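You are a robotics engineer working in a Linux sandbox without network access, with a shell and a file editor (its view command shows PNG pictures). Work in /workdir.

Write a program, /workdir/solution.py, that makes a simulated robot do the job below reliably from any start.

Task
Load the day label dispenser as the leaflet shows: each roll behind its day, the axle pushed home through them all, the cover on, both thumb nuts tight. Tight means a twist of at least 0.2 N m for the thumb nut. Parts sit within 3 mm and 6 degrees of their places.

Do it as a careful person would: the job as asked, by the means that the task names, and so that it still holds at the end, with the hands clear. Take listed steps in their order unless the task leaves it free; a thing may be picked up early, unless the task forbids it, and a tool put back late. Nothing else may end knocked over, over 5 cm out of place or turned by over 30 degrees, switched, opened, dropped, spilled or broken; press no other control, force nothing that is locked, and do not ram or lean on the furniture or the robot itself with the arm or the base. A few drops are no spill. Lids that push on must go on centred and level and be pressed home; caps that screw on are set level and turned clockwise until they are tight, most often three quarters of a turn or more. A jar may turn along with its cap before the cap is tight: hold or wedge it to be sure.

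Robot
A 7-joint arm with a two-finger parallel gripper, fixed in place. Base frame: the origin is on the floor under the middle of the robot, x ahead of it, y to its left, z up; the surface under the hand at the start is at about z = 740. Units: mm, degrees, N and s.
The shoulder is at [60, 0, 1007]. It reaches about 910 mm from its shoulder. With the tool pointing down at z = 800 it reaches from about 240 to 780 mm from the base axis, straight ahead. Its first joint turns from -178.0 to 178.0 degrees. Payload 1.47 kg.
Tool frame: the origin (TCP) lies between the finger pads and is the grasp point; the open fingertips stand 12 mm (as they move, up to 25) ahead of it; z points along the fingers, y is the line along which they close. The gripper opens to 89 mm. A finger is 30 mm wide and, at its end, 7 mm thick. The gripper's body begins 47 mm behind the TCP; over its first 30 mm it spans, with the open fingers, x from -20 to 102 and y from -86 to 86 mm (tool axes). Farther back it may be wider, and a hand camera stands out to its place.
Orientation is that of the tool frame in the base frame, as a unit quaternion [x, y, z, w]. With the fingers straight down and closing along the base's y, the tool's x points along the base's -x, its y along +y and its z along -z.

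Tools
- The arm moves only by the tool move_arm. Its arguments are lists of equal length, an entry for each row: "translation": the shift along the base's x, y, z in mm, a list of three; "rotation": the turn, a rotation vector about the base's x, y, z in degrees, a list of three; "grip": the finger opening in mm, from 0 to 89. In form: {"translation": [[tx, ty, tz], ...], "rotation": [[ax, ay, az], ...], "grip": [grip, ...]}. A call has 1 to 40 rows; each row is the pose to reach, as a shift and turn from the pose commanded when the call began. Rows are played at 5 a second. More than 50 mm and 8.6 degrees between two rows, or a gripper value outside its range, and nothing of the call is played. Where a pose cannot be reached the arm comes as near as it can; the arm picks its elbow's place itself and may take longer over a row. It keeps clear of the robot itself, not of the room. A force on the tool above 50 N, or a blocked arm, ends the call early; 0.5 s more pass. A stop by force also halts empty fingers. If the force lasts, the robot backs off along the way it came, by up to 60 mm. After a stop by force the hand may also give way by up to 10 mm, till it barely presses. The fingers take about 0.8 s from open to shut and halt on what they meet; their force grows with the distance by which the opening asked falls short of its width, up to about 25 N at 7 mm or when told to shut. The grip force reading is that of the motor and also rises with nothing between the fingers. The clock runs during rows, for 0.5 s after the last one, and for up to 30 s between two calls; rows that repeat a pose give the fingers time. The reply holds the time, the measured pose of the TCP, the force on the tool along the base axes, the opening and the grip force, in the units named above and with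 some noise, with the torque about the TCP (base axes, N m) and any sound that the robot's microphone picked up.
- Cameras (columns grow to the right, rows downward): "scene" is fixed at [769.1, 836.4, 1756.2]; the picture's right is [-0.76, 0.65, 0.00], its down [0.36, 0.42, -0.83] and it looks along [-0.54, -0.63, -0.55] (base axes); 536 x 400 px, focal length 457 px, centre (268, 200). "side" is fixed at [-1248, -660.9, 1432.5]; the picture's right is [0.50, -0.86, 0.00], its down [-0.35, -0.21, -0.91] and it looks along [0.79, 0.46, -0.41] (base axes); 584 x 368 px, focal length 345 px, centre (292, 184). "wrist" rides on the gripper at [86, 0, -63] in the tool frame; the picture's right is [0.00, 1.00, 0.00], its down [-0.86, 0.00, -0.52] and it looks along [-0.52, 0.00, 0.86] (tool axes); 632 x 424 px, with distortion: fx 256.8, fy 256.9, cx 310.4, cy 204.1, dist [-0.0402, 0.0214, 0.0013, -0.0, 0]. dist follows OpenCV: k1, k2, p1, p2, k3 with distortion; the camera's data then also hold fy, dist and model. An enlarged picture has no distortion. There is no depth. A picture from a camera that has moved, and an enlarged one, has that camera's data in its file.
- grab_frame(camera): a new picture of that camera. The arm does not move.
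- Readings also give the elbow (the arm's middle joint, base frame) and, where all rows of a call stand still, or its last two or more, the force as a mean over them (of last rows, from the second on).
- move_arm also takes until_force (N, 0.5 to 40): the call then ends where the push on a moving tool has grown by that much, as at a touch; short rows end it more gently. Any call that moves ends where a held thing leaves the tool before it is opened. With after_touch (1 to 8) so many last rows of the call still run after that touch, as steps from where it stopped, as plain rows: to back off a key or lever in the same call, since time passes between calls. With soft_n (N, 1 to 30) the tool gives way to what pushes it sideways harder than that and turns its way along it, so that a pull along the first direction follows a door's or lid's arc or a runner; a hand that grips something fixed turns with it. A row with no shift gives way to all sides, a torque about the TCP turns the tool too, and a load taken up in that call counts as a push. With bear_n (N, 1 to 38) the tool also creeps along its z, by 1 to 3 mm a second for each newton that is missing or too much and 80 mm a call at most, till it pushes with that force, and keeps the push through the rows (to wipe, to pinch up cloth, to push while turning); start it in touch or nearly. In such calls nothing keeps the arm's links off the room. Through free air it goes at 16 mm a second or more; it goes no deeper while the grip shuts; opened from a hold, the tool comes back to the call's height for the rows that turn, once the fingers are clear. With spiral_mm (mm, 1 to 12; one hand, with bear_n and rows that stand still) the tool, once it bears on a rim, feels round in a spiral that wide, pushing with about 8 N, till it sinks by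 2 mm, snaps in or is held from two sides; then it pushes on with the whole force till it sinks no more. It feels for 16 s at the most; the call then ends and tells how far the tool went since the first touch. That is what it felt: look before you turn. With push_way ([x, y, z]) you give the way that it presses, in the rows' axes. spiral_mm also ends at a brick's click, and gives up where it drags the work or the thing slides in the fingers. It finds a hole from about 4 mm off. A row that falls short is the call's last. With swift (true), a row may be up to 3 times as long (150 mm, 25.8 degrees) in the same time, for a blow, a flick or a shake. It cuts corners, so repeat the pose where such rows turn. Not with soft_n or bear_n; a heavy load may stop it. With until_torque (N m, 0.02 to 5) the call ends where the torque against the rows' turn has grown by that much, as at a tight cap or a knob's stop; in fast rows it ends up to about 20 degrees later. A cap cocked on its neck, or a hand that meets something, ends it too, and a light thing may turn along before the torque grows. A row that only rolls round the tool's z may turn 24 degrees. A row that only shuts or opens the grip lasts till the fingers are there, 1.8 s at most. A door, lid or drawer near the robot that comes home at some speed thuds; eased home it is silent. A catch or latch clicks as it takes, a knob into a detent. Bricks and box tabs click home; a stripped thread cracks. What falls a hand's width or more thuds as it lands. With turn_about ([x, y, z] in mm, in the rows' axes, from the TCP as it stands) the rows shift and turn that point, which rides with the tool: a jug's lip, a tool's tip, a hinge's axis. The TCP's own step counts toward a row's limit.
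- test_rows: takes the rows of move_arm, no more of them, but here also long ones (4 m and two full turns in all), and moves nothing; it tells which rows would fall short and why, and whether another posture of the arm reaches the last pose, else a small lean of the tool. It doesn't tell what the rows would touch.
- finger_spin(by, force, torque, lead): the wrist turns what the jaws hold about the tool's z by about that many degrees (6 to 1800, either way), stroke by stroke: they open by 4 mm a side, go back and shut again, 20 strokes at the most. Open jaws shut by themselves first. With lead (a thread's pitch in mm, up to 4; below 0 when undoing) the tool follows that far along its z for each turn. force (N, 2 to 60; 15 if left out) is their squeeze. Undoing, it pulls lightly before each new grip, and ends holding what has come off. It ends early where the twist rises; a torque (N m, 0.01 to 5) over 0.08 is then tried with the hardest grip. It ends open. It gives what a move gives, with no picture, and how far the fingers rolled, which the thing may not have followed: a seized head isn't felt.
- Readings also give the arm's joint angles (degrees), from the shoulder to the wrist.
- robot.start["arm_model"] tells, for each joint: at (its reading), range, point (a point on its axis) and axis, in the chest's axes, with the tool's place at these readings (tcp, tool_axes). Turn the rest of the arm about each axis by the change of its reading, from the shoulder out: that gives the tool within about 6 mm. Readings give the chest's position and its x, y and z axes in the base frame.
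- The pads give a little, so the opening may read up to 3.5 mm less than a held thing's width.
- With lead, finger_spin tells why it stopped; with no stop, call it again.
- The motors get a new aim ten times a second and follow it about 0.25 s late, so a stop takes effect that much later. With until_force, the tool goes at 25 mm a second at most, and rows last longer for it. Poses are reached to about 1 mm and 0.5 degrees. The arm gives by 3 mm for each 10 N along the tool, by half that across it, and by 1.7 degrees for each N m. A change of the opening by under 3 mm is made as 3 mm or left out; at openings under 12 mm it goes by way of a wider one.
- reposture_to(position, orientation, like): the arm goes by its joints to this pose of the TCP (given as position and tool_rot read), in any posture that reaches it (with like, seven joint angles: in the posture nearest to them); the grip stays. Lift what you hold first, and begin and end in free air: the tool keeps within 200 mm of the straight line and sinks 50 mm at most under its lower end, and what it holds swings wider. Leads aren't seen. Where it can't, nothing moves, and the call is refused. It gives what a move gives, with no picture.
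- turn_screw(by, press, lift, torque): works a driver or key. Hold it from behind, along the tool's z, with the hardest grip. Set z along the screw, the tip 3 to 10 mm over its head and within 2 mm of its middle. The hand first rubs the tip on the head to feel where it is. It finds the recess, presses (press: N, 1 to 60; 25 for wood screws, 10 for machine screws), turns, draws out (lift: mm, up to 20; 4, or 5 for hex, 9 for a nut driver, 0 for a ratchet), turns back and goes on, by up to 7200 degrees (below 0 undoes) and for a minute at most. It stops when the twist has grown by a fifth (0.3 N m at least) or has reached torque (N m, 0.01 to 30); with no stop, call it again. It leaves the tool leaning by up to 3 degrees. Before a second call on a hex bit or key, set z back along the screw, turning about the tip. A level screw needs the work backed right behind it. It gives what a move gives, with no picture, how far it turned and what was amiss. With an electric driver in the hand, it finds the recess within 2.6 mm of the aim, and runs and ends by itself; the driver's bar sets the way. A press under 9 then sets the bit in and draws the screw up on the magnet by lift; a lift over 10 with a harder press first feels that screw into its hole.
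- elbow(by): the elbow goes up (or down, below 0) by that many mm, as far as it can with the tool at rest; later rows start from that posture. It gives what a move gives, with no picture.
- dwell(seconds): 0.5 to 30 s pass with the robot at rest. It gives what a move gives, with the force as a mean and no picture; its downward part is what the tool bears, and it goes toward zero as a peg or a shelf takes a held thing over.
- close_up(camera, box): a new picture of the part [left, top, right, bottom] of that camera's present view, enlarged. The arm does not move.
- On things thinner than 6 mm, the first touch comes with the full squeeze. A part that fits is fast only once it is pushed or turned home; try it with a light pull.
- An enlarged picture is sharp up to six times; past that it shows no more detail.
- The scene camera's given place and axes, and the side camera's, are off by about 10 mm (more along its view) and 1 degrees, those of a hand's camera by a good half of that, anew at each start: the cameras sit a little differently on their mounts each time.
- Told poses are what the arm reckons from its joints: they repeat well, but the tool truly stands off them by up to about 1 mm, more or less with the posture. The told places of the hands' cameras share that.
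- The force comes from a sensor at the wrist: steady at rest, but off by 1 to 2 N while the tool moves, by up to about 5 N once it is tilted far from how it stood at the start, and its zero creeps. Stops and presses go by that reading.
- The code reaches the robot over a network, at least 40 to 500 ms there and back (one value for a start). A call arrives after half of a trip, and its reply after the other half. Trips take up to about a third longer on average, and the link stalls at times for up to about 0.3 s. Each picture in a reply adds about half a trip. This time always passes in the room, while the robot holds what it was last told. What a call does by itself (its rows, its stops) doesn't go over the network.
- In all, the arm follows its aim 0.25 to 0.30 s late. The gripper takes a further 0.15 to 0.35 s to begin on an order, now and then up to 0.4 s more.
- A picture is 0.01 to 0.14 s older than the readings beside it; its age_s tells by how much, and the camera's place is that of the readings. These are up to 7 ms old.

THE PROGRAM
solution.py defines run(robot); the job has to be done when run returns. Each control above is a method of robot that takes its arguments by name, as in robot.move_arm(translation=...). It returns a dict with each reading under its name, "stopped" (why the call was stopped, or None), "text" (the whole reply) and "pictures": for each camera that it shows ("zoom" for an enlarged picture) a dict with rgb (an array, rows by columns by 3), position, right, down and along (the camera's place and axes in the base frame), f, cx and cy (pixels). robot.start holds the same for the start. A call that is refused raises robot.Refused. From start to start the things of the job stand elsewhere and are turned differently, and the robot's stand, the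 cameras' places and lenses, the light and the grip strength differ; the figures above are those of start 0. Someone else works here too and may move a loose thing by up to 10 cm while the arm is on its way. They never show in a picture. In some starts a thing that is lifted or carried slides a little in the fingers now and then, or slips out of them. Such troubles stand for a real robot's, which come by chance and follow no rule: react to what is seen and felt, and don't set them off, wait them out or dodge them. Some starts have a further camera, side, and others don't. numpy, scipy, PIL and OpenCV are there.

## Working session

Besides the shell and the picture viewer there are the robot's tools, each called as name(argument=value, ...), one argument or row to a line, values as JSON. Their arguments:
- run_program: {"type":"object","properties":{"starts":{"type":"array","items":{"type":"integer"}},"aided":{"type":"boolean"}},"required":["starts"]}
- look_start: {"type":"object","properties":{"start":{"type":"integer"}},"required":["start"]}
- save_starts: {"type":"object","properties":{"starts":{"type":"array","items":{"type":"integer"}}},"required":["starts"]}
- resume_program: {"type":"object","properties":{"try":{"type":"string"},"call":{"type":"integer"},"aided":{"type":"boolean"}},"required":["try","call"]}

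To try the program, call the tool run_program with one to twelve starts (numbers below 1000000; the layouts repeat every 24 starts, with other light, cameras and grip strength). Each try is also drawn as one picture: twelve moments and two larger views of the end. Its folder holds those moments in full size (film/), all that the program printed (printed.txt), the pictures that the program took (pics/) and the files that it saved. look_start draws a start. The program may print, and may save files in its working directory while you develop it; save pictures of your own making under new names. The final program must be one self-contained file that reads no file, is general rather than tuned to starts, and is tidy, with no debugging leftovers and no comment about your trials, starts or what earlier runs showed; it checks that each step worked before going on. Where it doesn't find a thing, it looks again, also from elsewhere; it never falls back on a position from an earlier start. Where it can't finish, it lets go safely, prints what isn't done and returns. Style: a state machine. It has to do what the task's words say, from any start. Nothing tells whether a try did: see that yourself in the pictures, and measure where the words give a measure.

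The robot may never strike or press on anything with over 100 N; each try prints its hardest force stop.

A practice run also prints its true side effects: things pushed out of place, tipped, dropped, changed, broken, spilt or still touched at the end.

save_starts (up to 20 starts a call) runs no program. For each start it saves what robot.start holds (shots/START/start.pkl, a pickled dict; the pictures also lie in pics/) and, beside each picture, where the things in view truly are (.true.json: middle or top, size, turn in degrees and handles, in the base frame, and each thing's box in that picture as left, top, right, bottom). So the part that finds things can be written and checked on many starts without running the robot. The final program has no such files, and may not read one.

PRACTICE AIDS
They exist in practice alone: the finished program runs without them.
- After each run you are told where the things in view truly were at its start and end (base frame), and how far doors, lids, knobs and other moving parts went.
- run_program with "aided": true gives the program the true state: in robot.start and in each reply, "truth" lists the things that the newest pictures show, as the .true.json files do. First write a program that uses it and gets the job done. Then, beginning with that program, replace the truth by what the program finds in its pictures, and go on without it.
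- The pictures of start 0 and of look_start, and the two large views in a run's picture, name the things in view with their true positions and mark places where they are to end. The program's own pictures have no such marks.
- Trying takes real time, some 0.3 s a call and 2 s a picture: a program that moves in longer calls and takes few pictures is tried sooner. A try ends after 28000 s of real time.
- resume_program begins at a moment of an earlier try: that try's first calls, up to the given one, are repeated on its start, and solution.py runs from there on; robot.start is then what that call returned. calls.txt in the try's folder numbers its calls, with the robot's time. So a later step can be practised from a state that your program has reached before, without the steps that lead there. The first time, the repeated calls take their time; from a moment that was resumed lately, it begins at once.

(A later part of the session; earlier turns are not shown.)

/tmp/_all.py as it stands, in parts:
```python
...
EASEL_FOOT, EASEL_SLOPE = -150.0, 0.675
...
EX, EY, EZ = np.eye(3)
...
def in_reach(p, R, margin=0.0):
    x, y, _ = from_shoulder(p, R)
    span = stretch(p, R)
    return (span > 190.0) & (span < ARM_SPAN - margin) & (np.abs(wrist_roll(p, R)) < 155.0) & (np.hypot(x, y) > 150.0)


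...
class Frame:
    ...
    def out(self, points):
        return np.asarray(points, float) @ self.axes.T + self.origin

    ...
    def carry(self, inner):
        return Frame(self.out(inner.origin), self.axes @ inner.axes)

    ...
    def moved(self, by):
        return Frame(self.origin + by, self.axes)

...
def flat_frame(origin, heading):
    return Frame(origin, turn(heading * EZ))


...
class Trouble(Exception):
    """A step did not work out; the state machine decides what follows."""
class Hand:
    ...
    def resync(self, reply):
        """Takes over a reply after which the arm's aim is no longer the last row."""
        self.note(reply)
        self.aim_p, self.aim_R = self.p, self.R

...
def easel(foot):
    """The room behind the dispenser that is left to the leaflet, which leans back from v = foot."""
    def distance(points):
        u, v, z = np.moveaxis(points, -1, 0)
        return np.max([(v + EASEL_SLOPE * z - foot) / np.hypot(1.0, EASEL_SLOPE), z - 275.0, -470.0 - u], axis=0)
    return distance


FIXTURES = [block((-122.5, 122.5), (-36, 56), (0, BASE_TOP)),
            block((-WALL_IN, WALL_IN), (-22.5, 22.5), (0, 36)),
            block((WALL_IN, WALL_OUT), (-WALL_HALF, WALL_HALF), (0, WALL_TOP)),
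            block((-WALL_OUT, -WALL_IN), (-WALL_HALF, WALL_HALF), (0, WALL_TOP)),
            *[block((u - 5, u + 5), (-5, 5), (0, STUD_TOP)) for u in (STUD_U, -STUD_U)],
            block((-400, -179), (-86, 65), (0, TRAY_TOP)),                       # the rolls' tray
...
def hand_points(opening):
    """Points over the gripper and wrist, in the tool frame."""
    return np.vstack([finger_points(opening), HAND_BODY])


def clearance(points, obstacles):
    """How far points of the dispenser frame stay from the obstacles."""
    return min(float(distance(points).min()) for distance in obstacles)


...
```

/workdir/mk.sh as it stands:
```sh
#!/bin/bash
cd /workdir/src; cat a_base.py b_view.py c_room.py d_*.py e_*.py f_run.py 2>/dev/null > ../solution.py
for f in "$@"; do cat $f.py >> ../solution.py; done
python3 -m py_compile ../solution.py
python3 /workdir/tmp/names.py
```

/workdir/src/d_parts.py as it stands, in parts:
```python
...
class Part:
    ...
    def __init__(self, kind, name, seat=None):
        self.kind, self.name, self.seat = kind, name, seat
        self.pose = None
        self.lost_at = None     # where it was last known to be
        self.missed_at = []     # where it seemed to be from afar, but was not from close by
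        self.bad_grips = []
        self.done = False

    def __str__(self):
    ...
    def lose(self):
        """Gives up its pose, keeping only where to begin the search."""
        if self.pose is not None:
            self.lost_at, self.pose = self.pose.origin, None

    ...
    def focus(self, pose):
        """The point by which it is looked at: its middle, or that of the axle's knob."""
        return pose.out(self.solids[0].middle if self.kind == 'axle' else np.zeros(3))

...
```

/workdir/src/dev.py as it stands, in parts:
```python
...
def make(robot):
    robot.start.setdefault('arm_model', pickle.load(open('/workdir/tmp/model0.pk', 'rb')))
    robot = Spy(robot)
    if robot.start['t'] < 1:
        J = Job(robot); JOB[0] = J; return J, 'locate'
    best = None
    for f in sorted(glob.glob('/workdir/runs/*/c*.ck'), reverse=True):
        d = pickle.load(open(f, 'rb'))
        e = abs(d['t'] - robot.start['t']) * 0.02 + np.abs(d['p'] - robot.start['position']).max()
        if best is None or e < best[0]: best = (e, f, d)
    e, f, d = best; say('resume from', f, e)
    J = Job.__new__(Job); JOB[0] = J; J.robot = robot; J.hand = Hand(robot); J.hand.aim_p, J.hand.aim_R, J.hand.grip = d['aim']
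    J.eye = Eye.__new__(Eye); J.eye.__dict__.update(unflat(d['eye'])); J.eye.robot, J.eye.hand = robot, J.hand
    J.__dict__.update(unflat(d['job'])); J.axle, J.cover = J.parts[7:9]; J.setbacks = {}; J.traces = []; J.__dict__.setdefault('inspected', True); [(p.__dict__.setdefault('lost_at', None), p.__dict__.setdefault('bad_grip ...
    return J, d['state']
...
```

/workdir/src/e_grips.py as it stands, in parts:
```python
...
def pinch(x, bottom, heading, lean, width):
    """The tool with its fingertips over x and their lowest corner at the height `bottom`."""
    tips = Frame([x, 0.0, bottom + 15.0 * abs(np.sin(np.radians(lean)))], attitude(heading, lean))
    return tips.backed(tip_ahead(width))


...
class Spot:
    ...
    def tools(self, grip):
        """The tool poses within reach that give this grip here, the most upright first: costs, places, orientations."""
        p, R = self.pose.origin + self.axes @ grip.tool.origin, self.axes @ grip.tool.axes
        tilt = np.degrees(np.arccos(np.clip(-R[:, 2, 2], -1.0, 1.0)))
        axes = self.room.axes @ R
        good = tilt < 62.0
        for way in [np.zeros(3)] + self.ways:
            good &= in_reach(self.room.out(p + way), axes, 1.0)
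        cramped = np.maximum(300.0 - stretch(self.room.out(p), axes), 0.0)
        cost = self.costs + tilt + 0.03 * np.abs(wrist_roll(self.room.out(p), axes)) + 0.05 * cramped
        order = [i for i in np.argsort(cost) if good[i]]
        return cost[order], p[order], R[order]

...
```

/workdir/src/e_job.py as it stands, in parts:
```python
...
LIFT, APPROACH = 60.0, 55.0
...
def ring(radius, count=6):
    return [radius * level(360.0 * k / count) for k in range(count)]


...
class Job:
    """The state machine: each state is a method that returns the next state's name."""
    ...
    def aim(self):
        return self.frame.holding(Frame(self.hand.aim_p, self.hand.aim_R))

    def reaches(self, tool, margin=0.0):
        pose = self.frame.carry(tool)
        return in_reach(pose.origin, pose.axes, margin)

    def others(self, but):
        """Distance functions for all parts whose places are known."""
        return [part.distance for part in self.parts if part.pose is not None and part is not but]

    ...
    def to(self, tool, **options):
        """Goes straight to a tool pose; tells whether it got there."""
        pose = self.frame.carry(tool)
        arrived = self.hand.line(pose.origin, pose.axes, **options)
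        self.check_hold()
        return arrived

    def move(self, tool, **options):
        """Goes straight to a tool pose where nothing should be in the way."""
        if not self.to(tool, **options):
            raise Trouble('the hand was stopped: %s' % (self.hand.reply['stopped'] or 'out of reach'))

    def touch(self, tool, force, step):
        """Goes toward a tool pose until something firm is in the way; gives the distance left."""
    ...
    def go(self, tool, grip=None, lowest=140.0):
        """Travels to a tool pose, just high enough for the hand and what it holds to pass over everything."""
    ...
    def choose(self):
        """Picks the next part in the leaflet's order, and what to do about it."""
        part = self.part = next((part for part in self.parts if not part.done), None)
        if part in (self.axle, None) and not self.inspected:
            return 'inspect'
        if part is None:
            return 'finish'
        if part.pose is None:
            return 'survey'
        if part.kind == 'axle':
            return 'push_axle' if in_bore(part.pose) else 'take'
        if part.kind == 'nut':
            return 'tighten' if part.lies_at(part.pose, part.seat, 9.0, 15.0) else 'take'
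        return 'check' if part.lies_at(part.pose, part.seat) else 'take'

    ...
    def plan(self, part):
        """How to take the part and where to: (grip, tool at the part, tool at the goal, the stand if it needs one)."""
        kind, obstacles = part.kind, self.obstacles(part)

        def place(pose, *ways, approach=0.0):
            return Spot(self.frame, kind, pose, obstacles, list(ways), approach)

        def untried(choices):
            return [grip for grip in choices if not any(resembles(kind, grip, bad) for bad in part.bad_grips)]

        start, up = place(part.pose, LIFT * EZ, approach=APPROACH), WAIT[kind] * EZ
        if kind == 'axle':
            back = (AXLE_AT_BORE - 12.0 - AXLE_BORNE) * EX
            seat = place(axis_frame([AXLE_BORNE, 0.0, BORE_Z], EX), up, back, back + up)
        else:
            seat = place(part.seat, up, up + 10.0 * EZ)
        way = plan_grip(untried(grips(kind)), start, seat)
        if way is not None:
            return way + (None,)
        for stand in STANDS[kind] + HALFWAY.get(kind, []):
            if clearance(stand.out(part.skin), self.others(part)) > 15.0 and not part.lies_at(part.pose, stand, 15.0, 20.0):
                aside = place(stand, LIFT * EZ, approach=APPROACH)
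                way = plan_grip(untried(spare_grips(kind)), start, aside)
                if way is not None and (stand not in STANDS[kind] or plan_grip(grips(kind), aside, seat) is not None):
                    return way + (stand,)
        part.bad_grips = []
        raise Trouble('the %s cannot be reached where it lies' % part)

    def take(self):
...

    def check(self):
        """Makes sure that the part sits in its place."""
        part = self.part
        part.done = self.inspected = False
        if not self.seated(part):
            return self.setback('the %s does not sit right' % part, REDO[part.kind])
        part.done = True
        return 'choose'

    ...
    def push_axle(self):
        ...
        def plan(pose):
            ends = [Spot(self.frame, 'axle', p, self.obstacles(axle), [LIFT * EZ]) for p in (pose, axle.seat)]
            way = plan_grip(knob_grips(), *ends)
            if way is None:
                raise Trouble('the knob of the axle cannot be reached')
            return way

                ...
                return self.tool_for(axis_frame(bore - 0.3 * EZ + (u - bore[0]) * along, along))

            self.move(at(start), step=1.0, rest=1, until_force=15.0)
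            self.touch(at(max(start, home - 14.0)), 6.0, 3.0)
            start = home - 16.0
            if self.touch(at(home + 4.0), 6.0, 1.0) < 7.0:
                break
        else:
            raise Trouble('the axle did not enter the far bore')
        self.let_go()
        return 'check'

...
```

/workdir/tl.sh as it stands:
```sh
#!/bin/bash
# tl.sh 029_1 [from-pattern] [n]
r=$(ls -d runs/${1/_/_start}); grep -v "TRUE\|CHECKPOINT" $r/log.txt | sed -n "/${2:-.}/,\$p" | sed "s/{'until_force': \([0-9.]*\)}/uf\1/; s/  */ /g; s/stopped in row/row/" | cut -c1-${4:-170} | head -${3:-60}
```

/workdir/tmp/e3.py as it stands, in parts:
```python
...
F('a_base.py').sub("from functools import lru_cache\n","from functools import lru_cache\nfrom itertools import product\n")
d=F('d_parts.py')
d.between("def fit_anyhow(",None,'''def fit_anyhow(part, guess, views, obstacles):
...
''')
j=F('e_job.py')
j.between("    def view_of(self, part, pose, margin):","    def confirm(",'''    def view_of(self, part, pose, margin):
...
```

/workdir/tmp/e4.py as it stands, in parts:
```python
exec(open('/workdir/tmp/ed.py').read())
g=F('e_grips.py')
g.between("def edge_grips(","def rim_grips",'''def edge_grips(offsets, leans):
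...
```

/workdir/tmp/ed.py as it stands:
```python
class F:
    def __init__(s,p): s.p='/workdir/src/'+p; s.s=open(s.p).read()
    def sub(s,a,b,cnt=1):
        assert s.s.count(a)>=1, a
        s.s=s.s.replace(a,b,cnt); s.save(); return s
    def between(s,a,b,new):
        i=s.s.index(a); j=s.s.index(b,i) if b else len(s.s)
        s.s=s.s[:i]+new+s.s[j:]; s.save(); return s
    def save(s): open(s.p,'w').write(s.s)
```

```bash
cd /workdir; python3 - <<'E'
exec(open('/workdir/tmp/ed.py').read())
f=F('e_grips.py')
f.sub("""        good = tilt < 62.0
""","""        good = (tilt < 62.0) & in_reach(self.room.out(p - self.approach * R[:, :, 2]), axes, 1.0)
""")
f=F('d_parts.py')
f.sub("""        self.bad_grips = []
""","""        self.bad_grips = []
        self.cramped = False    # whether no grip at all reached it where it lay
""")
f=F('e_job.py')
f.sub("""        part.bad_grips = []
        raise Trouble('the %s cannot be reached where it lies' % part)
""","""        part.cramped, part.bad_grips = not part.bad_grips, []
        raise Trouble('the %s cannot be reached where it lies' % part)
""")
f.sub("""            return 'survey'
        if part.kind == 'axle':
""","""            return 'survey'
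        if part.cramped:
            return 'drag'
        if part.kind == 'axle':
""")
f.sub("""            raise Trouble('the axle did not enter the far bore')
""","""            raise Trouble('the axle did not enter the far bore')
        self.move(self.aim.moved((self.tool.origin - self.aim.origin) * EX), step=1.0, rest=1)
""")
f.sub("""    def check(self):
""","""    def drag(self):
        \"\"\"Presses the fingertips on a part that no grip reaches, and draws it toward free room.\"\"\"
        part, opening = self.part, 13.0
        part.cramped = False
        with suppress(Trouble):
            self.plan(part)
            return 'take'
        part.cramped = False
        points, walls = part.pose.out(part.skin), FIXTURES[:4] + [easel(EASEL_FOOT)] + self.others(part)
        shift = max(ring(30.0, 12), key=lambda shift: sum(clearance(points + k * shift, walls) for k in (0.5, 1.0)))
        top = (part.focus(part.pose) + 0.5 * shift * (part is self.cover)) * [1, 1, 0] + points[:, 2].max() * EZ
        for lean, heading in product((0, 15, 30, 45), range(0, 360, 30)):
            tool = flat_frame(top, heading).carry(pinch(-15.0 * np.sign(lean), 0.0, 0.0, lean, opening))
            way = [tool.moved(k * shift + z * EZ) for k in (0, 1) for z in (-10.0, LIFT)]
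            swept = np.vstack([pose.out(hand_points(opening)) for pose in way])
            if all(self.reaches(pose, 2.0) for pose in way) and clearance(swept, walls + FIXTURES[4:6]) > 3.0:
                break
        else:
            raise Trouble('there is no room for the hand over the %s' % part)
        self.go(tool.moved(30.0 * EZ), opening)
        self.touch(tool.moved((5.0 - top[2]) * EZ), 4.0, 1.5)
        self.move(self.aim.moved(-1.0 * EZ))
        self.to(self.aim.moved(shift), step=3.0, until_force=12.0)
        self.move(self.aim.moved(LIFT * EZ), step=10.0)
        part.lose()
        return 'choose'

    def check(self):
""")
f=F('dev.py')
f.sub("p.__dict__.setdefault('missed_at', []))","p.__dict__.setdefault('missed_at', []), p.__dict__.setdefault('cramped', False))")
E
sed -i 's/^DROPS = .*/DROPS = dict(roll=0, axle=0, cover=0, nut=0); PER_PART = 5/' src/md.py; cat > src/mc.py <<'E'
_choose = Job.choose
def choose(self):
    return 'done' if self.cover.done else _choose(self)
Job.choose = choose
E
./mk.sh dev md mc
```

```text
(no output)
```

resume_program(
  try="049_start7",
  call=446,
  aided=true,
)

```text
start 7: the program ran to its end; ended at 1104 s after 79 calls; force stops 0; side effects: none; picture: runs/050_start7/film.png
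truly, at the start (base frame, mm): blue label roll middle [570.0, -243.0, 770.0], turned 0.0 degrees; yellow label roll middle [656.0, -159.0, 770.0], turned 0.0 degrees; red label roll middle [570.0, -299.0, 770.0], turned 0.0 degrees; brown label roll middle [570.0, -131.0, 770.0], turned 0.0 degrees; green label roll middle [656.0, -271.0, 770.0], turned 0.0 degrees; orange label roll middle [570.0, -187.0, 770.0], turned 0.0 degrees; black label roll middle [656.0, -215.0, 770.0], turned 0.0 degrees; axle rod middle [429.0, 25.0, 748.0], turned 128.0 degrees; clear cover middle [707.0, 75.0, 755.0], turned -90.0 degrees; thumb nut middle [388.0, -124.0, 748.0], turned -84.0 degrees; thumb nut middle [499.0, -236.0, 748.0], turned -75.0 degrees
truly, at the end (base frame, mm): blue label roll middle [603.0, 168.0, 786.0], turned 0.0 degrees; yellow label roll middle [603.0, 136.0, 786.0], turned 0.0 degrees; red label roll middle [603.0, 105.0, 786.0], turned 0.0 degrees; brown label roll middle [603.0, 75.0, 786.0], turned 0.0 degrees; green label roll middle [603.0, 44.0, 786.0], turned 0.0 degrees; orange label roll middle [603.0, 13.0, 786.0], turned 0.0 degrees; black label roll middle [603.0, -17.0, 786.0], turned 0.0 degrees; axle rod middle [605.0, 62.0, 785.0], turned -90.0 degrees; clear cover middle [604.0, 75.0, 821.0], turned -90.0 degrees; thumb nut middle [388.0, -124.0, 748.0], turned -84.0 degrees; thumb nut middle [494.0, -233.0, 748.0], turned -70.0 degrees; day label leaflet middle [881.0, -53.0, 873.0], turned -85.0 degrees
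resume from /workdir/runs/049_start7/c0446.ck 0.30000000000001137
```

```bash
cd /workdir; grep -v "SWIVEL\|TRUE [a-z]* label\|TRUE thumb\|TRUE axle\|MEASURE.*nut" runs/050_start7/log.txt | cut -c1-190 | sed -n '/STATE drag/,$p' | head -50
```

```text
STATE drag cover t=1008
   [491 t=1024.8] 35  p=[ -9.9 -78.1  80.9] F=[ 0.2 -0.8 -0.5] M=[0.05 0.01 0.  ] w=13.2 gf=0.1 j=[-10, 41, 21, 85, -16, 56, -74]   
   [492 t=1030.5] 35 {'until_force': 4.0} p=[-10.5 -78.5  50.8] F=[-0.1 -0.5  0.4] M=[0.08 0.02 0.01] w=13.2 gf=0.0 j=[-9, 43, 20, 86, -17, 53, -73] stopped in row 24: TOUCH  
   [493 t=1033.7] 21 {'until_force': 4.0} p=[ -9.8 -78.5  43.1] F=[ 0.3 -0.5  0.3] M=[0.09 0.05 0.  ] w=13.2 gf=0.1 j=[-9, 44, 20, 86, -17, 52, -73] stopped in row 12: TOUCH  
   [494 t=1035.4] 14 {'until_force': 4.0} p=[ -9.9 -78.1  43.1] F=[ 0.1 -0.3  0.4] M=[ 0.09  0.01 -0.01] w=13.2 gf=0.1 j=[-9, 44, 20, 86, -17, 52, -73] stopped in row 5: TOUCH  
   [495 t=1036.4] 1  p=[ -9.9 -78.4  43.1] F=[ 0.2 -0.5  1.8] M=[0.12 0.04 0.  ] w=13.2 gf=0.4 j=[-9, 44, 20, 86, -17, 52, -73]   
   [496 t=1039.4] 11 {'until_force': 12.0} p=[  -9.7 -108.    43.3] F=[0.1 0.4 2.5] M=[ 0.06  0.06 -0.01] w=13.2 gf=0.0 j=[-7, 50, 19, 75, -17, 56, -74]   
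   [497 t=1041.4] 6  p=[ -10.2 -107.6  101.6] F=[-0.  -0.5 -0.2] M=[ 0.09 -0.    0.01] w=13.2 gf=0.1 j=[-7, 45, 20, 73, -16, 63, -75]   
STATE choose cover t=1041
CHECKPOINT survey 498 1042.5
STATE survey cover t=1042
  MEASURE w0501 cover q 1.00 [ -9.2 -93.9  14.7] moved [ 0.   0.6 -0.3] [ 0.  -0.2 -0.4] h -2.4 z 0.2 err [ 1.6 -0.7 -0. ] true yaw 177.8 tilt 0
STATE search cover t=1046
   [502 t=1050.7] 12  p=[-193.1  -64.2  207. ] F=[ 0.1 -1.   0.5] M=[0.15 0.06 0.09] w=88.8 gf=0.0 j=[-46, 45, 31, 70, 26, 81, -109]   
   [504 t=1056.8] 24  p=[  43.9 -102.8  276.3] F=[ 0.2 -0.5 -0.2] M=[0.07 0.04 0.01] w=88.8 gf=0.0 j=[10, 40, 7, 51, -14, 86, -4]   
   [506 t=1062.4] 21  p=[107.9  50.1 206.7] F=[0.5 0.1 0.1] M=[ 0.03  0.04 -0.03] w=88.8 gf=0.0 j=[35, 6, 1, 123, -63, 55, 116]   
   [508 t=1064.0] elbow {'by': 300.0} p=[107.8  50.1 206.7] F=[0.6 0.1 0.1] M=[ 0.01  0.05 -0.02] w=88.8 gf=0.1 j=[35, 6, 1, 123, -63, 55, 116]  {'out of reach, approached as far as the arm 
  EXAMINE [503, 505, 507] cover q 0.97 [ -9.  -93.8  16.4] h -2 tilt 1 err [ 1.8 -0.6  1.7] true yaw 177.8 tilt 0 1.8s
STATE choose cover t=1064
   [509 t=1066.8] 1  p=[107.8  50.1 206.7] F=[0.6 0.  0.2] M=[ 0.01  0.04 -0.01] w=88.8 gf=0.1 j=[35, 6, 1, 123, -63, 55, 116]   
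CHECKPOINT take 509 1066.8
STATE take cover t=1067
   [510 t=1075.0] 34  p=[ 35.4 -94.6 106.1] F=[ 0.4 -0.6 -0.6] M=[0.03 0.04 0.  ] w=85.9 gf=0.0 j=[-3, 43, 19, 77, -15, 61, -69]   
  MEASURE w0511 cover q 1.00 [ -9.4 -93.8  14.7] moved [-0.4 -0.  -1.8] [0.1 0.1 0. ] h -2.4 z -0.3 err [ 1.4 -0.7 -0.1] true yaw 177.8 tilt 0
   [512 t=1077.7] 4  p=[ 35.3 -94.6  84.3] F=[ 0.1 -0.5 -0.3] M=[0.08 0.05 0.  ] w=64.1 gf=0.1 j=[-3, 44, 18, 78, -15, 58, -69]   
   [513 t=1081.3] 14 {'until_force': 5.0} p=[ 35.4 -95.1  29.1] F=[ 0.2 -0.6 -0.2] M=[0.09 0.03 0.01] w=64.1 gf=0.0 j=[-2, 49, 17, 79, -16, 53, -68]   
   [514 t=1083.4] 4  p=[ 35.4 -95.3  29.5] F=[ 0.1 -0.5 -0. ] M=[0.06 0.08 0.02] w=55.9 gf=24.5 j=[-2, 49, 17, 79, -16, 53, -68]   
   [515 t=1086.6] 6 {'until_force': 15.0} p=[ 35.8 -95.5  89.7] F=[ 0.3 -0.8 -1.3] M=[ 0.12 -0.01  0.01] w=55.9 gf=24.7 j=[-3, 44, 18, 77, -15, 59, -69]   
STATE fit_cover cover t=1087
   [516 t=1089.0] 8  p=[ 45.    0.6 121.4] F=[ 0.2 -0.7 -1.2] M=[0.12 0.01 0.01] w=55.9 gf=24.9 j=[-7, 24, 22, 104, -11, 53, -69]   
  MEASURE w0517 cover q 0.72 [ -0.    1.8 107.8] moved [0.  0.9 1.1] [ 0.  -0.   0.1] h -0.1 z 0.0 err [0.4 1.  1. ] true yaw 179.8 tilt 1
  MEASURE w0517 cover q 0.72 [ -0.    1.8 107.8] moved [ 0.   0.9 10.1] [ 0.  -0.   0.1] h -0.1 z 0.0 err [0.4 1.  1. ] true yaw 179.8 tilt 1
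  MEASURE w0517 cover q 0.94 [  0.1   2.  110.7] moved [0.2 1.1 4. ] [0.  1.4 0. ] h -0.2 z -1.4 err [0.6 1.2 3.9] true yaw 179.8 tilt 1
   [518 t=1090.9] 2  p=[ 44.5   0.6 118.5] F=[ 0.1 -0.5 -1.3] M=[ 0.09 -0.02  0.01] w=55.9 gf=25.0 j=[-8, 24, 23, 105, -9, 52, -71]   
   [519 t=1093.5] 9 {'until_force': 4.0} p=[43.8  0.2 98.7] F=[-0.3 -1.3  0.9] M=[0.   0.31 0.04] w=55.9 gf=24.4 j=[-7, 26, 22, 106, -11, 49, -70]   
   [520 t=1095.4] 8 {'until_force': 4.0} p=[44.4  0.4 95.4] F=[ 0.4 -0.5  0.9] M=[ 0.02  0.19 -0.09] w=55.9 gf=24.8 j=[-7, 26, 22, 106, -11, 48, -70] stopped in row 6: TOUCH  
   [521 t=1097.4] 4  p=[44.3  0.3 95.4] F=[ 0.2 -0.5  0.1] M=[0.06 0.03 0.01] w=64.1 gf=0.0 j=[-7, 26, 22, 106, -11, 48, -70]   
   [522 t=1100.6] 6 {'until_force': 10.0} p=[ 44.3   0.4 156.2] F=[ 0.1 -0.3 -0.2] M=[0.04 0.02 0.  ] w=64.1 gf=0.3 j=[-8, 21, 23, 102, -8, 56, -72]   
STATE check cover t=1101
  MEASURE w0524 cover q 0.90 [-0.1 -0.  81. ] moved [-0.1 -0.  -0. ] [-0.  0.  0.] h 0.0 z -0.0 err [ 1.3 -0.8  0.2] true yaw 179.8 tilt 0
PLACED cover 1
STATE choose cover t=1103
END done calls 524 t 1103.3 ['MON nut', 'SUN nut']
   TRUE clear cover [-1.4  0.8 80.8] yaw 179.8 tilt 0 [818.0, 824.0]  
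```

resume_program(
  try="049_start16",
  call=434,
  aided=true,
)

```text
start 16: the program ran to its end; ended at 1797 s after 358 calls; force stops 0; side effects: none; picture: runs/051_start16/film.png
truly, at the start (base frame, mm): blue label roll middle [161.0, -646.0, 770.0], turned -45.0 degrees; yellow label roll middle [281.0, -647.0, 770.0], turned -45.0 degrees; red label roll middle [121.0, -685.0, 770.0], turned -45.0 degrees; brown label roll middle [240.0, -567.0, 770.0], turned -45.0 degrees; green label roll middle [202.0, -726.0, 770.0], turned -45.0 degrees; orange label roll middle [200.0, -606.0, 770.0], turned -45.0 degrees; black label roll middle [242.0, -687.0, 770.0], turned -45.0 degrees; axle rod middle [260.0, -389.0, 748.0], turned 83.0 degrees; clear cover middle [510.0, -486.0, 755.0], turned -134.0 degrees; thumb nut middle [185.0, -529.0, 748.0], turned -169.0 degrees; thumb nut middle [117.0, -573.0, 748.0], turned -102.0 degrees
truly, at the end (base frame, mm): blue label roll middle [476.0, -381.0, 786.0], turned -45.0 degrees; yellow label roll middle [453.0, -401.0, 786.0], turned -45.0 degrees; red label roll middle [430.0, -423.0, 786.0], turned -45.0 degrees; brown label roll middle [409.0, -444.0, 786.0], turned -45.0 degrees; green label roll middle [387.0, -466.0, 786.0], turned -45.0 degrees; orange label roll middle [366.0, -488.0, 786.0], turned -45.0 degrees; black label roll middle [345.0, -513.0, 786.0], turned 136.0 degrees; axle rod middle [401.0, -454.0, 785.0], turned -135.0 degrees; clear cover middle [450.0, -495.0, 753.0], turned -135.0 degrees; thumb nut middle [185.0, -529.0, 748.0], turned -169.0 degrees; thumb nut middle [117.0, -573.0, 748.0], turned -102.0 degrees; day label leaflet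 middle [599.0, -653.0, 873.0], turned -142.0 degrees; spacer sleeve middle [700.0, -219.0, 752.0], turned -135.0 degrees; bearing ring middle [629.0, -148.0, 745.0], turned -135.0 degrees
resume from /workdir/runs/049_start16/c0434.ck 0.10000000000002274
skipped cover 791
```

```bash
cd /workdir; grep -E "^STATE (drag|take)|^TROUBLE|EXAMINE|MEASURE.*cover" runs/051_start16/log.txt | cut -c1-190 | head -60
```

```text
STATE take cover t=1009
TROUBLE take cover the cover cannot be reached where it lies
  MEASURE w0442 cover q 0.37 [ -6.  -62.6  15. ] moved [ 0.2 -1.2  0. ] [-0.  -0.  -0.1] h -0.1 z 0.0 err [ 1.9 -0.5  2.6] true yaw -179.9 tilt 158
  MEASURE w0443 cover q 0.34 [-6.8  9.1 81. ] moved [-6.8  9.1  0. ] [0.  1.5 0.1] h 0.1 z -1.5 err [ 1.1 71.1 68.5] true yaw -179.9 tilt 158
  MEASURE w0448 cover q 0.17 [-203.6  -60.4   15. ] moved [ 1.4 -1.9  0. ] [-0.   0.5  0.8] h -3.2 z -0.5 err [-195.7    1.6    2.5] true yaw -179.9 tilt 158
  MEASURE w0451 cover q 0.43 [ 16.6 -72.6  14.8] moved [ 0.2 10.5 -0.2] [-0.   1.8  0.9] h -1.1 z -1.8 err [ 24.5 -10.6   2.3] true yaw -179.9 tilt 158
  MEASURE w0452 cover q 0.37 [ 7.4  6.9 80.9] moved [ 7.4  6.9 -0.1] [-0.1  2.2  1.4] h 1.4 z -2.2 err [15.3 69.  68.4] true yaw -179.9 tilt 158
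  MEASURE w0455 cover q 0.38 [ -6.9 -62.2  14.8] moved [-0.1 -0.9 -0.2] [-0. -1.  0.] h 0.0 z 1.0 err [ 1.  -0.2  2.4] true yaw -179.9 tilt 158
  MEASURE w0456 cover q 0.40 [-6.3  7.3 81.1] moved [-6.3  7.3  0.1] [-0.   1.6  0.3] h 0.3 z -1.6 err [ 1.6 69.4 68.7] true yaw -179.9 tilt 158
  MEASURE w0461 cover q 0.47 [ -8.4 -72.   14.7] moved [ 1.5 10.6 -0.3] [ 0.   0.9 -0.5] h -0.5 z -0.9 err [-0.6 -9.9  2.2] true yaw -179.9 tilt 158
  MEASURE w0462 cover q 0.48 [ 3.5  6.1 80.7] moved [ 3.5  6.1 -0.3] [-0.  -2.2 -0.4] h -0.4 z 2.2 err [11.4 68.2 68.2] true yaw -179.9 tilt 158
  MEASURE w0465 cover q 0.17 [-168.8  -61.2   14.9] moved [-3.  -1.7 -0.1] [ 0.   0.1 -0. ] h -2.0 z -0.1 err [-161.     0.9    2.4] true yaw -179.9 tilt 158
  MEASURE w0468 cover q 0.40 [ -6.  -61.4  15. ] moved [0.4 0.6 0. ] [-0.   0.7 -0.1] h -0.1 z -0.7 err [1.9 0.6 2.6] true yaw -179.9 tilt 158
  MEASURE w0469 cover q 0.59 [ 6.   8.9 80.8] moved [ 6.   8.9 -0.2] [ 0.1 -2.5 -0.7] h -0.7 z 2.5 err [13.9 71.  68.3] true yaw -179.9 tilt 158
  EXAMINE [473, 475, 477] cover q 0.83 [ -5.5 -63.4  15.7] h 0 tilt 21 err [ 2.3 -1.3  3.2] true yaw -179.9 tilt 158 1.2s
STATE drag cover t=1097
  MEASURE w0488 cover q 0.38 [ -6.1 -62.5  15. ] moved [ 0.  -0.5  0. ] [-0.  -0.  -0.1] h -0.1 z 0.0 err [ 1.8 -0.4  2.5] true yaw -179.9 tilt 158
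  MEASURE w0489 cover q 0.36 [-6.8  9.3 81. ] moved [-6.8  9.3  0. ] [-0.   1.5  0.3] h 0.3 z -1.5 err [ 1.1 71.4 68.5] true yaw -179.9 tilt 158
  MEASURE w0492 cover q 0.18 [-205.7  -60.2   15. ] moved [ 0.8 -2.1  0. ] [0.  0.5 0.9] h -3.1 z -0.5 err [-197.9    1.9    2.5] true yaw -179.9 tilt 158
  MEASURE w0495 cover q 0.57 [ 17.7 -71.6  14.7] moved [ 2.8 11.4 -0.3] [0.  2.  0.7] h -1.3 z -2.0 err [25.6 -9.5  2.2] true yaw -179.9 tilt 158
  MEASURE w0496 cover q 0.39 [ 7.4  7.9 80.8] moved [ 7.4  7.9 -0.2] [-0.1  2.   1.6] h 1.6 z -2.0 err [15.3 70.  68.4] true yaw -179.9 tilt 158
  MEASURE w0499 cover q 0.38 [ -6.6 -62.   14.8] moved [-0.9 -1.2 -0.2] [-0.  -1.4  0. ] h 0.0 z 1.4 err [1.2 0.1 2.3] true yaw -179.9 tilt 158
  MEASURE w0500 cover q 0.39 [-6.4  7.8 81.1] moved [-6.4  7.8  0.1] [0.  1.2 0.1] h 0.1 z -1.2 err [ 1.5 69.9 68.6] true yaw -179.9 tilt 158
  MEASURE w0505 cover q 0.43 [ -8.2 -70.7  14.6] moved [ 0.1 11.6 -0.4] [ 0.   0.3 -0.1] h -0.1 z -0.3 err [-0.3 -8.6  2.1] true yaw -179.9 tilt 158
  MEASURE w0506 cover q 0.47 [ 3.4  7.  80.7] moved [ 3.4  7.  -0.3] [-0.  -2.6 -0.2] h -0.2 z 2.6 err [11.3 69.1 68.2] true yaw -179.9 tilt 158
  MEASURE w0509 cover q 0.15 [-166.7  -61.2   15. ] moved [-1. -2. -0.] [ 0.   0.2 -0.2] h -2.2 z -0.2 err [-158.8    0.8    2.5] true yaw -179.9 tilt 158
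  MEASURE w0512 cover q 0.41 [ -5.6 -61.5  15. ] moved [ 0.4  0.4 -0. ] [-0.  -0.4 -0. ] h -0.0 z 0.4 err [2.3 0.6 2.5] true yaw -179.9 tilt 158
  MEASURE w0513 cover q 0.53 [ 5.7  8.8 80.9] moved [ 5.7  8.8 -0.1] [ 0.1 -2.6 -0.7] h -0.7 z 2.6 err [13.5 70.9 68.4] true yaw -179.9 tilt 158
  EXAMINE [517, 519, 521] cover q 0.98 [ -5.6 -63.1  14.9] h 0 tilt 21 err [ 2.3 -1.   2.4] true yaw -179.9 tilt 158 1.2s
STATE take cover t=1200
TROUBLE take cover the cover cannot be reached where it lies
  MEASURE w0530 cover q 0.37 [ -4.8 -62.2  15. ] moved [-0.5 -0.8  0. ] [-0.  0. -0.] h -0.0 z -0.0 err [ 3.  -0.2  2.6] true yaw -179.9 tilt 158
  MEASURE w0531 cover q 0.33 [-6.2  9.3 81. ] moved [-6.2  9.3  0. ] [-0.   1.6  0.2] h 0.2 z -1.6 err [ 1.7 71.3 68.5] true yaw -179.9 tilt 158
  MEASURE w0537 cover q 0.28 [-24.2 -63.8  15.2] moved [ 6.8 -0.6  0.2] [ 0.  -4.   0.8] h 0.8 z 4.0 err [-16.3  -1.7   2.8] true yaw -179.9 tilt 158
  MEASURE w0541 cover q 0.60 [ -5.4 -65.9  14.6] moved [ 0.  10.8 -0.4] [ 0.   1.2 -0.8] h -0.8 z -1.2 err [ 2.5 -3.8  2.1] true yaw -179.9 tilt 158
  MEASURE w0542 cover q 0.38 [ 6.9  2.9 80.9] moved [ 6.9  2.9 -0.1] [-0.  -0.6  0.2] h 0.2 z 0.6 err [14.8 65.  68.5] true yaw -179.9 tilt 158
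  MEASURE w0545 cover q 0.38 [ -5.4 -60.6  15. ] moved [-0.5 -0.  -0. ] [-0.  -0.   0.1] h 0.1 z 0.0 err [2.5 1.5 2.5] true yaw -179.9 tilt 158
  MEASURE w0546 cover q 0.38 [-6.7 -2.2 80.9] moved [-6.7 -2.2 -0.1] [0.  1.1 0.3] h 0.3 z -1.1 err [ 1.2 59.9 68.4] true yaw -179.9 tilt 158
  MEASURE w0549 cover q 0.17 [-16.4 -75.7  15.2] moved [6.2 2.7 0.2] [ 0.  -2.7  0.3] h 6.4 z 2.7 err [ -8.5 -13.6   2.7] true yaw -179.9 tilt 158
  MEASURE w0552 cover q 0.43 [-5.4  5.2 80.9] moved [-5.4  5.2 -0.1] [0.  0.4 0.1] h 0.1 z -0.4 err [ 2.5 67.3 68.5] true yaw -179.9 tilt 158
  MEASURE w0555 cover q 0.15 [-143.5  -60.6   15. ] moved [-2.6 -0.  -0. ] [0.  0.1 0.5] h -1.5 z -0.1 err [-135.6    1.4    2.5] true yaw -179.9 tilt 158
  MEASURE w0558 cover q 0.40 [ -4.9 -59.9  15. ] moved [-0.1  1.6 -0. ] [-0.  -1.7 -0.1] h -0.1 z 1.7 err [3.  2.1 2.5] true yaw -179.9 tilt 158
  MEASURE w0559 cover q 0.42 [-4.7 -0.1 81.2] moved [-4.7 -0.1  0.2] [-0.   0.7  0.7] h 0.7 z -0.7 err [ 3.2 62.  68.7] true yaw -179.9 tilt 158
  MEASURE w0562 cover q 0.30 [ -7.6 -87.8  14.9] moved [-2.2  7.3 -0.1] [-0.  -0.6  0.2] h 0.2 z 0.6 err [  0.3 -25.7   2.4] true yaw -179.9 tilt 158
  EXAMINE [564, 566, 568] cover q 0.82 [ -5.3 -63.2  15. ] h 0 tilt 21 err [ 2.5 -1.1  2.6] true yaw -179.9 tilt 158 1.6s
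STATE drag cover t=1288
  MEASURE w0579 cover q 0.35 [ -6.  -62.3  14.9] moved [ 1.2 -1.3 -0.1] [-0.  -0.4 -0.1] h -0.1 z 0.4 err [ 1.8 -0.2  2.5] true yaw -179.9 tilt 158
  MEASURE w0580 cover q 0.33 [ 7.1  9.3 81. ] moved [7.1 9.3 0. ] [ 0.  -1.4 -0.7] h -0.7 z 1.4 err [15.  71.4 68.5] true yaw -179.9 tilt 158
  MEASURE w0583 cover q 0.63 [-10.4 -63.5  14.9] moved [ 3.9 -1.5 -0.1] [-0.   1.6 -1.4] h 0.6 z -1.6 err [-2.5 -1.4  2.4] true yaw -179.9 tilt 158
  MEASURE w0586 cover q 0.59 [ -7.4 -64.6  14.8] moved [-1.8 11.1 -0.2] [ 0.   0.4 -0.3] h -0.3 z -0.4 err [ 0.5 -2.5  2.3] true yaw -179.9 tilt 158
  MEASURE w0587 cover q 0.29 [ 6.4  1.9 81. ] moved [ 6.4  1.9 -0. ] [-0.   0.2  0.5] h 0.5 z -0.2 err [14.3 64.  68.5] true yaw -179.9 tilt 158
  MEASURE w0590 cover q 0.36 [ -6.1 -60.3  15. ] moved [-0.3  1.6  0. ] [-0.   0.1  0.1] h 0.1 z -0.1 err [1.8 1.8 2.5] true yaw -179.9 tilt 158
  MEASURE w0591 cover q 0.48 [ 7.7 -2.2 80.8] moved [ 7.7 -2.2 -0.2] [-0.  -0.9 -0.4] h -0.4 z 0.9 err [15.5 59.9 68.3] true yaw -179.9 tilt 158
  MEASURE w0596 cover q 0.63 [ -8.2 -63.5  14.7] moved [-0.2 11.9 -0.3] [ 0.   0.5 -0.3] h -0.3 z -0.5 err [-0.3 -1.4  2.2] true yaw -179.9 tilt 158
  MEASURE w0597 cover q 0.50 [ 1.2  6.7 80.7] moved [ 1.2  6.7 -0.3] [-0.  -4.  -0.3] h -0.3 z 4.0 err [ 9.1 68.8 68.2] true yaw -179.9 tilt 158
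  MEASURE w0600 cover q 0.16 [-164.5  -61.1   15. ] moved [-0.8 -1.5 -0. ] [ 0.   0.1 -0.1] h -2.1 z -0.1 err [-156.6    0.9    2.5] true yaw -179.9 tilt 158
  MEASURE w0603 cover q 0.44 [ -5.5 -59.9  15. ] moved [ 0.9  1.2 -0. ] [-0.  -2.1 -0.2] h -0.2 z 2.1 err [2.4 2.1 2.5] true yaw -179.9 tilt 158
  MEASURE w0604 cover q 0.47 [-4.9 -0.6 81.1] moved [-4.9 -0.6  0.1] [0.  0.4 0.4] h 0.4 z -0.4 err [ 3.  61.5 68.6] true yaw -179.9 tilt 158
  EXAMINE [608, 610, 612] cover q 0.96 [ -6.5 -63.   14.8] h 0 tilt 22 err [ 1.4 -0.9  2.3] true yaw -179.9 tilt 158 1.6s
STATE take cover t=1396
```

```bash
cd /workdir; ./tl.sh 051_16 "STATE drag" 12 200
```

```text
STATE drag cover t=1097
 SWIVEL 479 -28 [-75.1, 48.9, 35.0, 77.4, -29.1, 62.9, -80.8]
 [479 t=1108.4] 14 p=[ -5.9 -78. 82.4] F=[-0.4 -0.2 -0.2] M=[ 0.03 -0.07 0.01] w=12.4 gf=0.1 j=[-75, 48, 35, 77, -29, 62, -80] 
 [480 t=1114.0] 35 uf4.0 p=[ -5.7 -78.6 52.3] F=[ 0. -1. 0.5] M=[ 0.01 -0.05 0.01] w=12.7 gf=0.2 j=[-74, 51, 33, 78, -30, 59, -80] row 24: TOUCH 
 [481 t=1116.0] 23 uf4.0 p=[ -5.7 -79.2 51.1] F=[ 0. -1.7 0.8] M=[-0.01 -0.04 0.01] w=12.7 gf=1.1 j=[-74, 51, 33, 78, -30, 58, -80] row 6: TOUCH 
 [482 t=1117.1] 1 p=[ -5.7 -78.7 51. ] F=[ 0. -2.5 1.8] M=[-0.03 -0.04 0.01] w=12.7 gf=1.5 j=[-74, 51, 33, 79, -30, 58, -80] 
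 [483 t=1120.3] 11 uf12.0 p=[ -5. -108.3 49.4] F=[-0.3 -0.3 -0.1] M=[ 0.06 -0.07 0.02] w=12.4 gf=0.1 j=[-70, 57, 32, 66, -29, 63, -82] 
 [484 t=1122.5] 6 p=[ -4.8 -108.3 110.1] F=[-0.4 -0. -0.2] M=[ 0.01 -0.11 0.01] w=12.4 gf=0.0 j=[-69, 53, 33, 64, -27, 70, -83] 
STATE choose cover t=1122
STATE survey cover t=1124
 MEASURE w0488 cover q 0.38 [ -6.1 -62.5 15. ] moved [ 0. -0.5 0. ] [-0. -0. -0.1] h -0.1 z 0.0 err [ 1.8 -0.4 2.5] true yaw -179.9 tilt 158
 MEASURE w0489 cover q 0.36 [-6.8 9.3 81. ] moved [-6.8 9.3 0. ] [-0. 1.5 0.3] h 0.3 z -1.5 err [ 1.1 71.4 68.5] true yaw -179.9 tilt 158
```

```bash
cd /workdir; python3 - <<'E'
exec(open('/workdir/tmp/ed.py').read())
f=F('e_job.py')
f.sub("""        self.move(self.aim.moved(-1.0 * EZ))
        self.to(self.aim.moved(shift), step=3.0, until_force=12.0)
""","""        self.to(self.aim.moved(shift), step=1.0, bear_n=5.0, push_way=[0.0, 0.0, -1.0])
        self.hand.resync(self.hand.reply)
""")
f.sub("0.5 * shift * (part is self.cover)","0.3 * shift * (part is self.cover)")
E
./mk.sh dev md mc; grep CHECKPOINT runs/049_start16/log.txt | tail -8 | head -2
```

```text
CHECKPOINT survey 438 1018.6
CHECKPOINT take 478 1100.3
```

resume_program(
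  try="049_start16",
  call=434,
  aided=true,
)

```text
start 16: the program ran to its end; ended at 1199 s after 79 calls; force stops 0; side effects: none; picture: runs/052_start16/film.png
truly, at the start (base frame, mm): blue label roll middle [161.0, -646.0, 770.0], turned -45.0 degrees; yellow label roll middle [281.0, -647.0, 770.0], turned -45.0 degrees; red label roll middle [121.0, -685.0, 770.0], turned -45.0 degrees; brown label roll middle [240.0, -567.0, 770.0], turned -45.0 degrees; green label roll middle [202.0, -726.0, 770.0], turned -45.0 degrees; orange label roll middle [200.0, -606.0, 770.0], turned -45.0 degrees; black label roll middle [242.0, -687.0, 770.0], turned -45.0 degrees; axle rod middle [260.0, -389.0, 748.0], turned 83.0 degrees; clear cover middle [510.0, -486.0, 755.0], turned -134.0 degrees; thumb nut middle [185.0, -529.0, 748.0], turned -169.0 degrees; thumb nut middle [117.0, -573.0, 748.0], turned -102.0 degrees
truly, at the end (base frame, mm): blue label roll middle [476.0, -381.0, 786.0], turned -45.0 degrees; yellow label roll middle [453.0, -401.0, 786.0], turned -45.0 degrees; red label roll middle [430.0, -423.0, 786.0], turned -45.0 degrees; brown label roll middle [409.0, -444.0, 786.0], turned -45.0 degrees; green label roll middle [387.0, -466.0, 786.0], turned -45.0 degrees; orange label roll middle [366.0, -488.0, 786.0], turned -45.0 degrees; black label roll middle [345.0, -513.0, 786.0], turned 136.0 degrees; clear cover middle [410.0, -446.0, 821.0], turned -135.0 degrees; thumb nut middle [185.0, -529.0, 748.0], turned -169.0 degrees; thumb nut middle [117.0, -573.0, 748.0], turned -102.0 degrees; day label leaflet middle [599.0, -653.0, 873.0], turned -142.0 degrees; spacer sleeve middle [700.0, -219.0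, 752.0], turned -135.0 degrees; bearing ring middle [629.0, -148.0, 745.0], turned -135.0 degrees; spindle nut middle [771.0, -290.0, 749.0], turned -135.0 degrees
resume from /workdir/runs/051_start16/c0435.ck 0.023999999999998637
```

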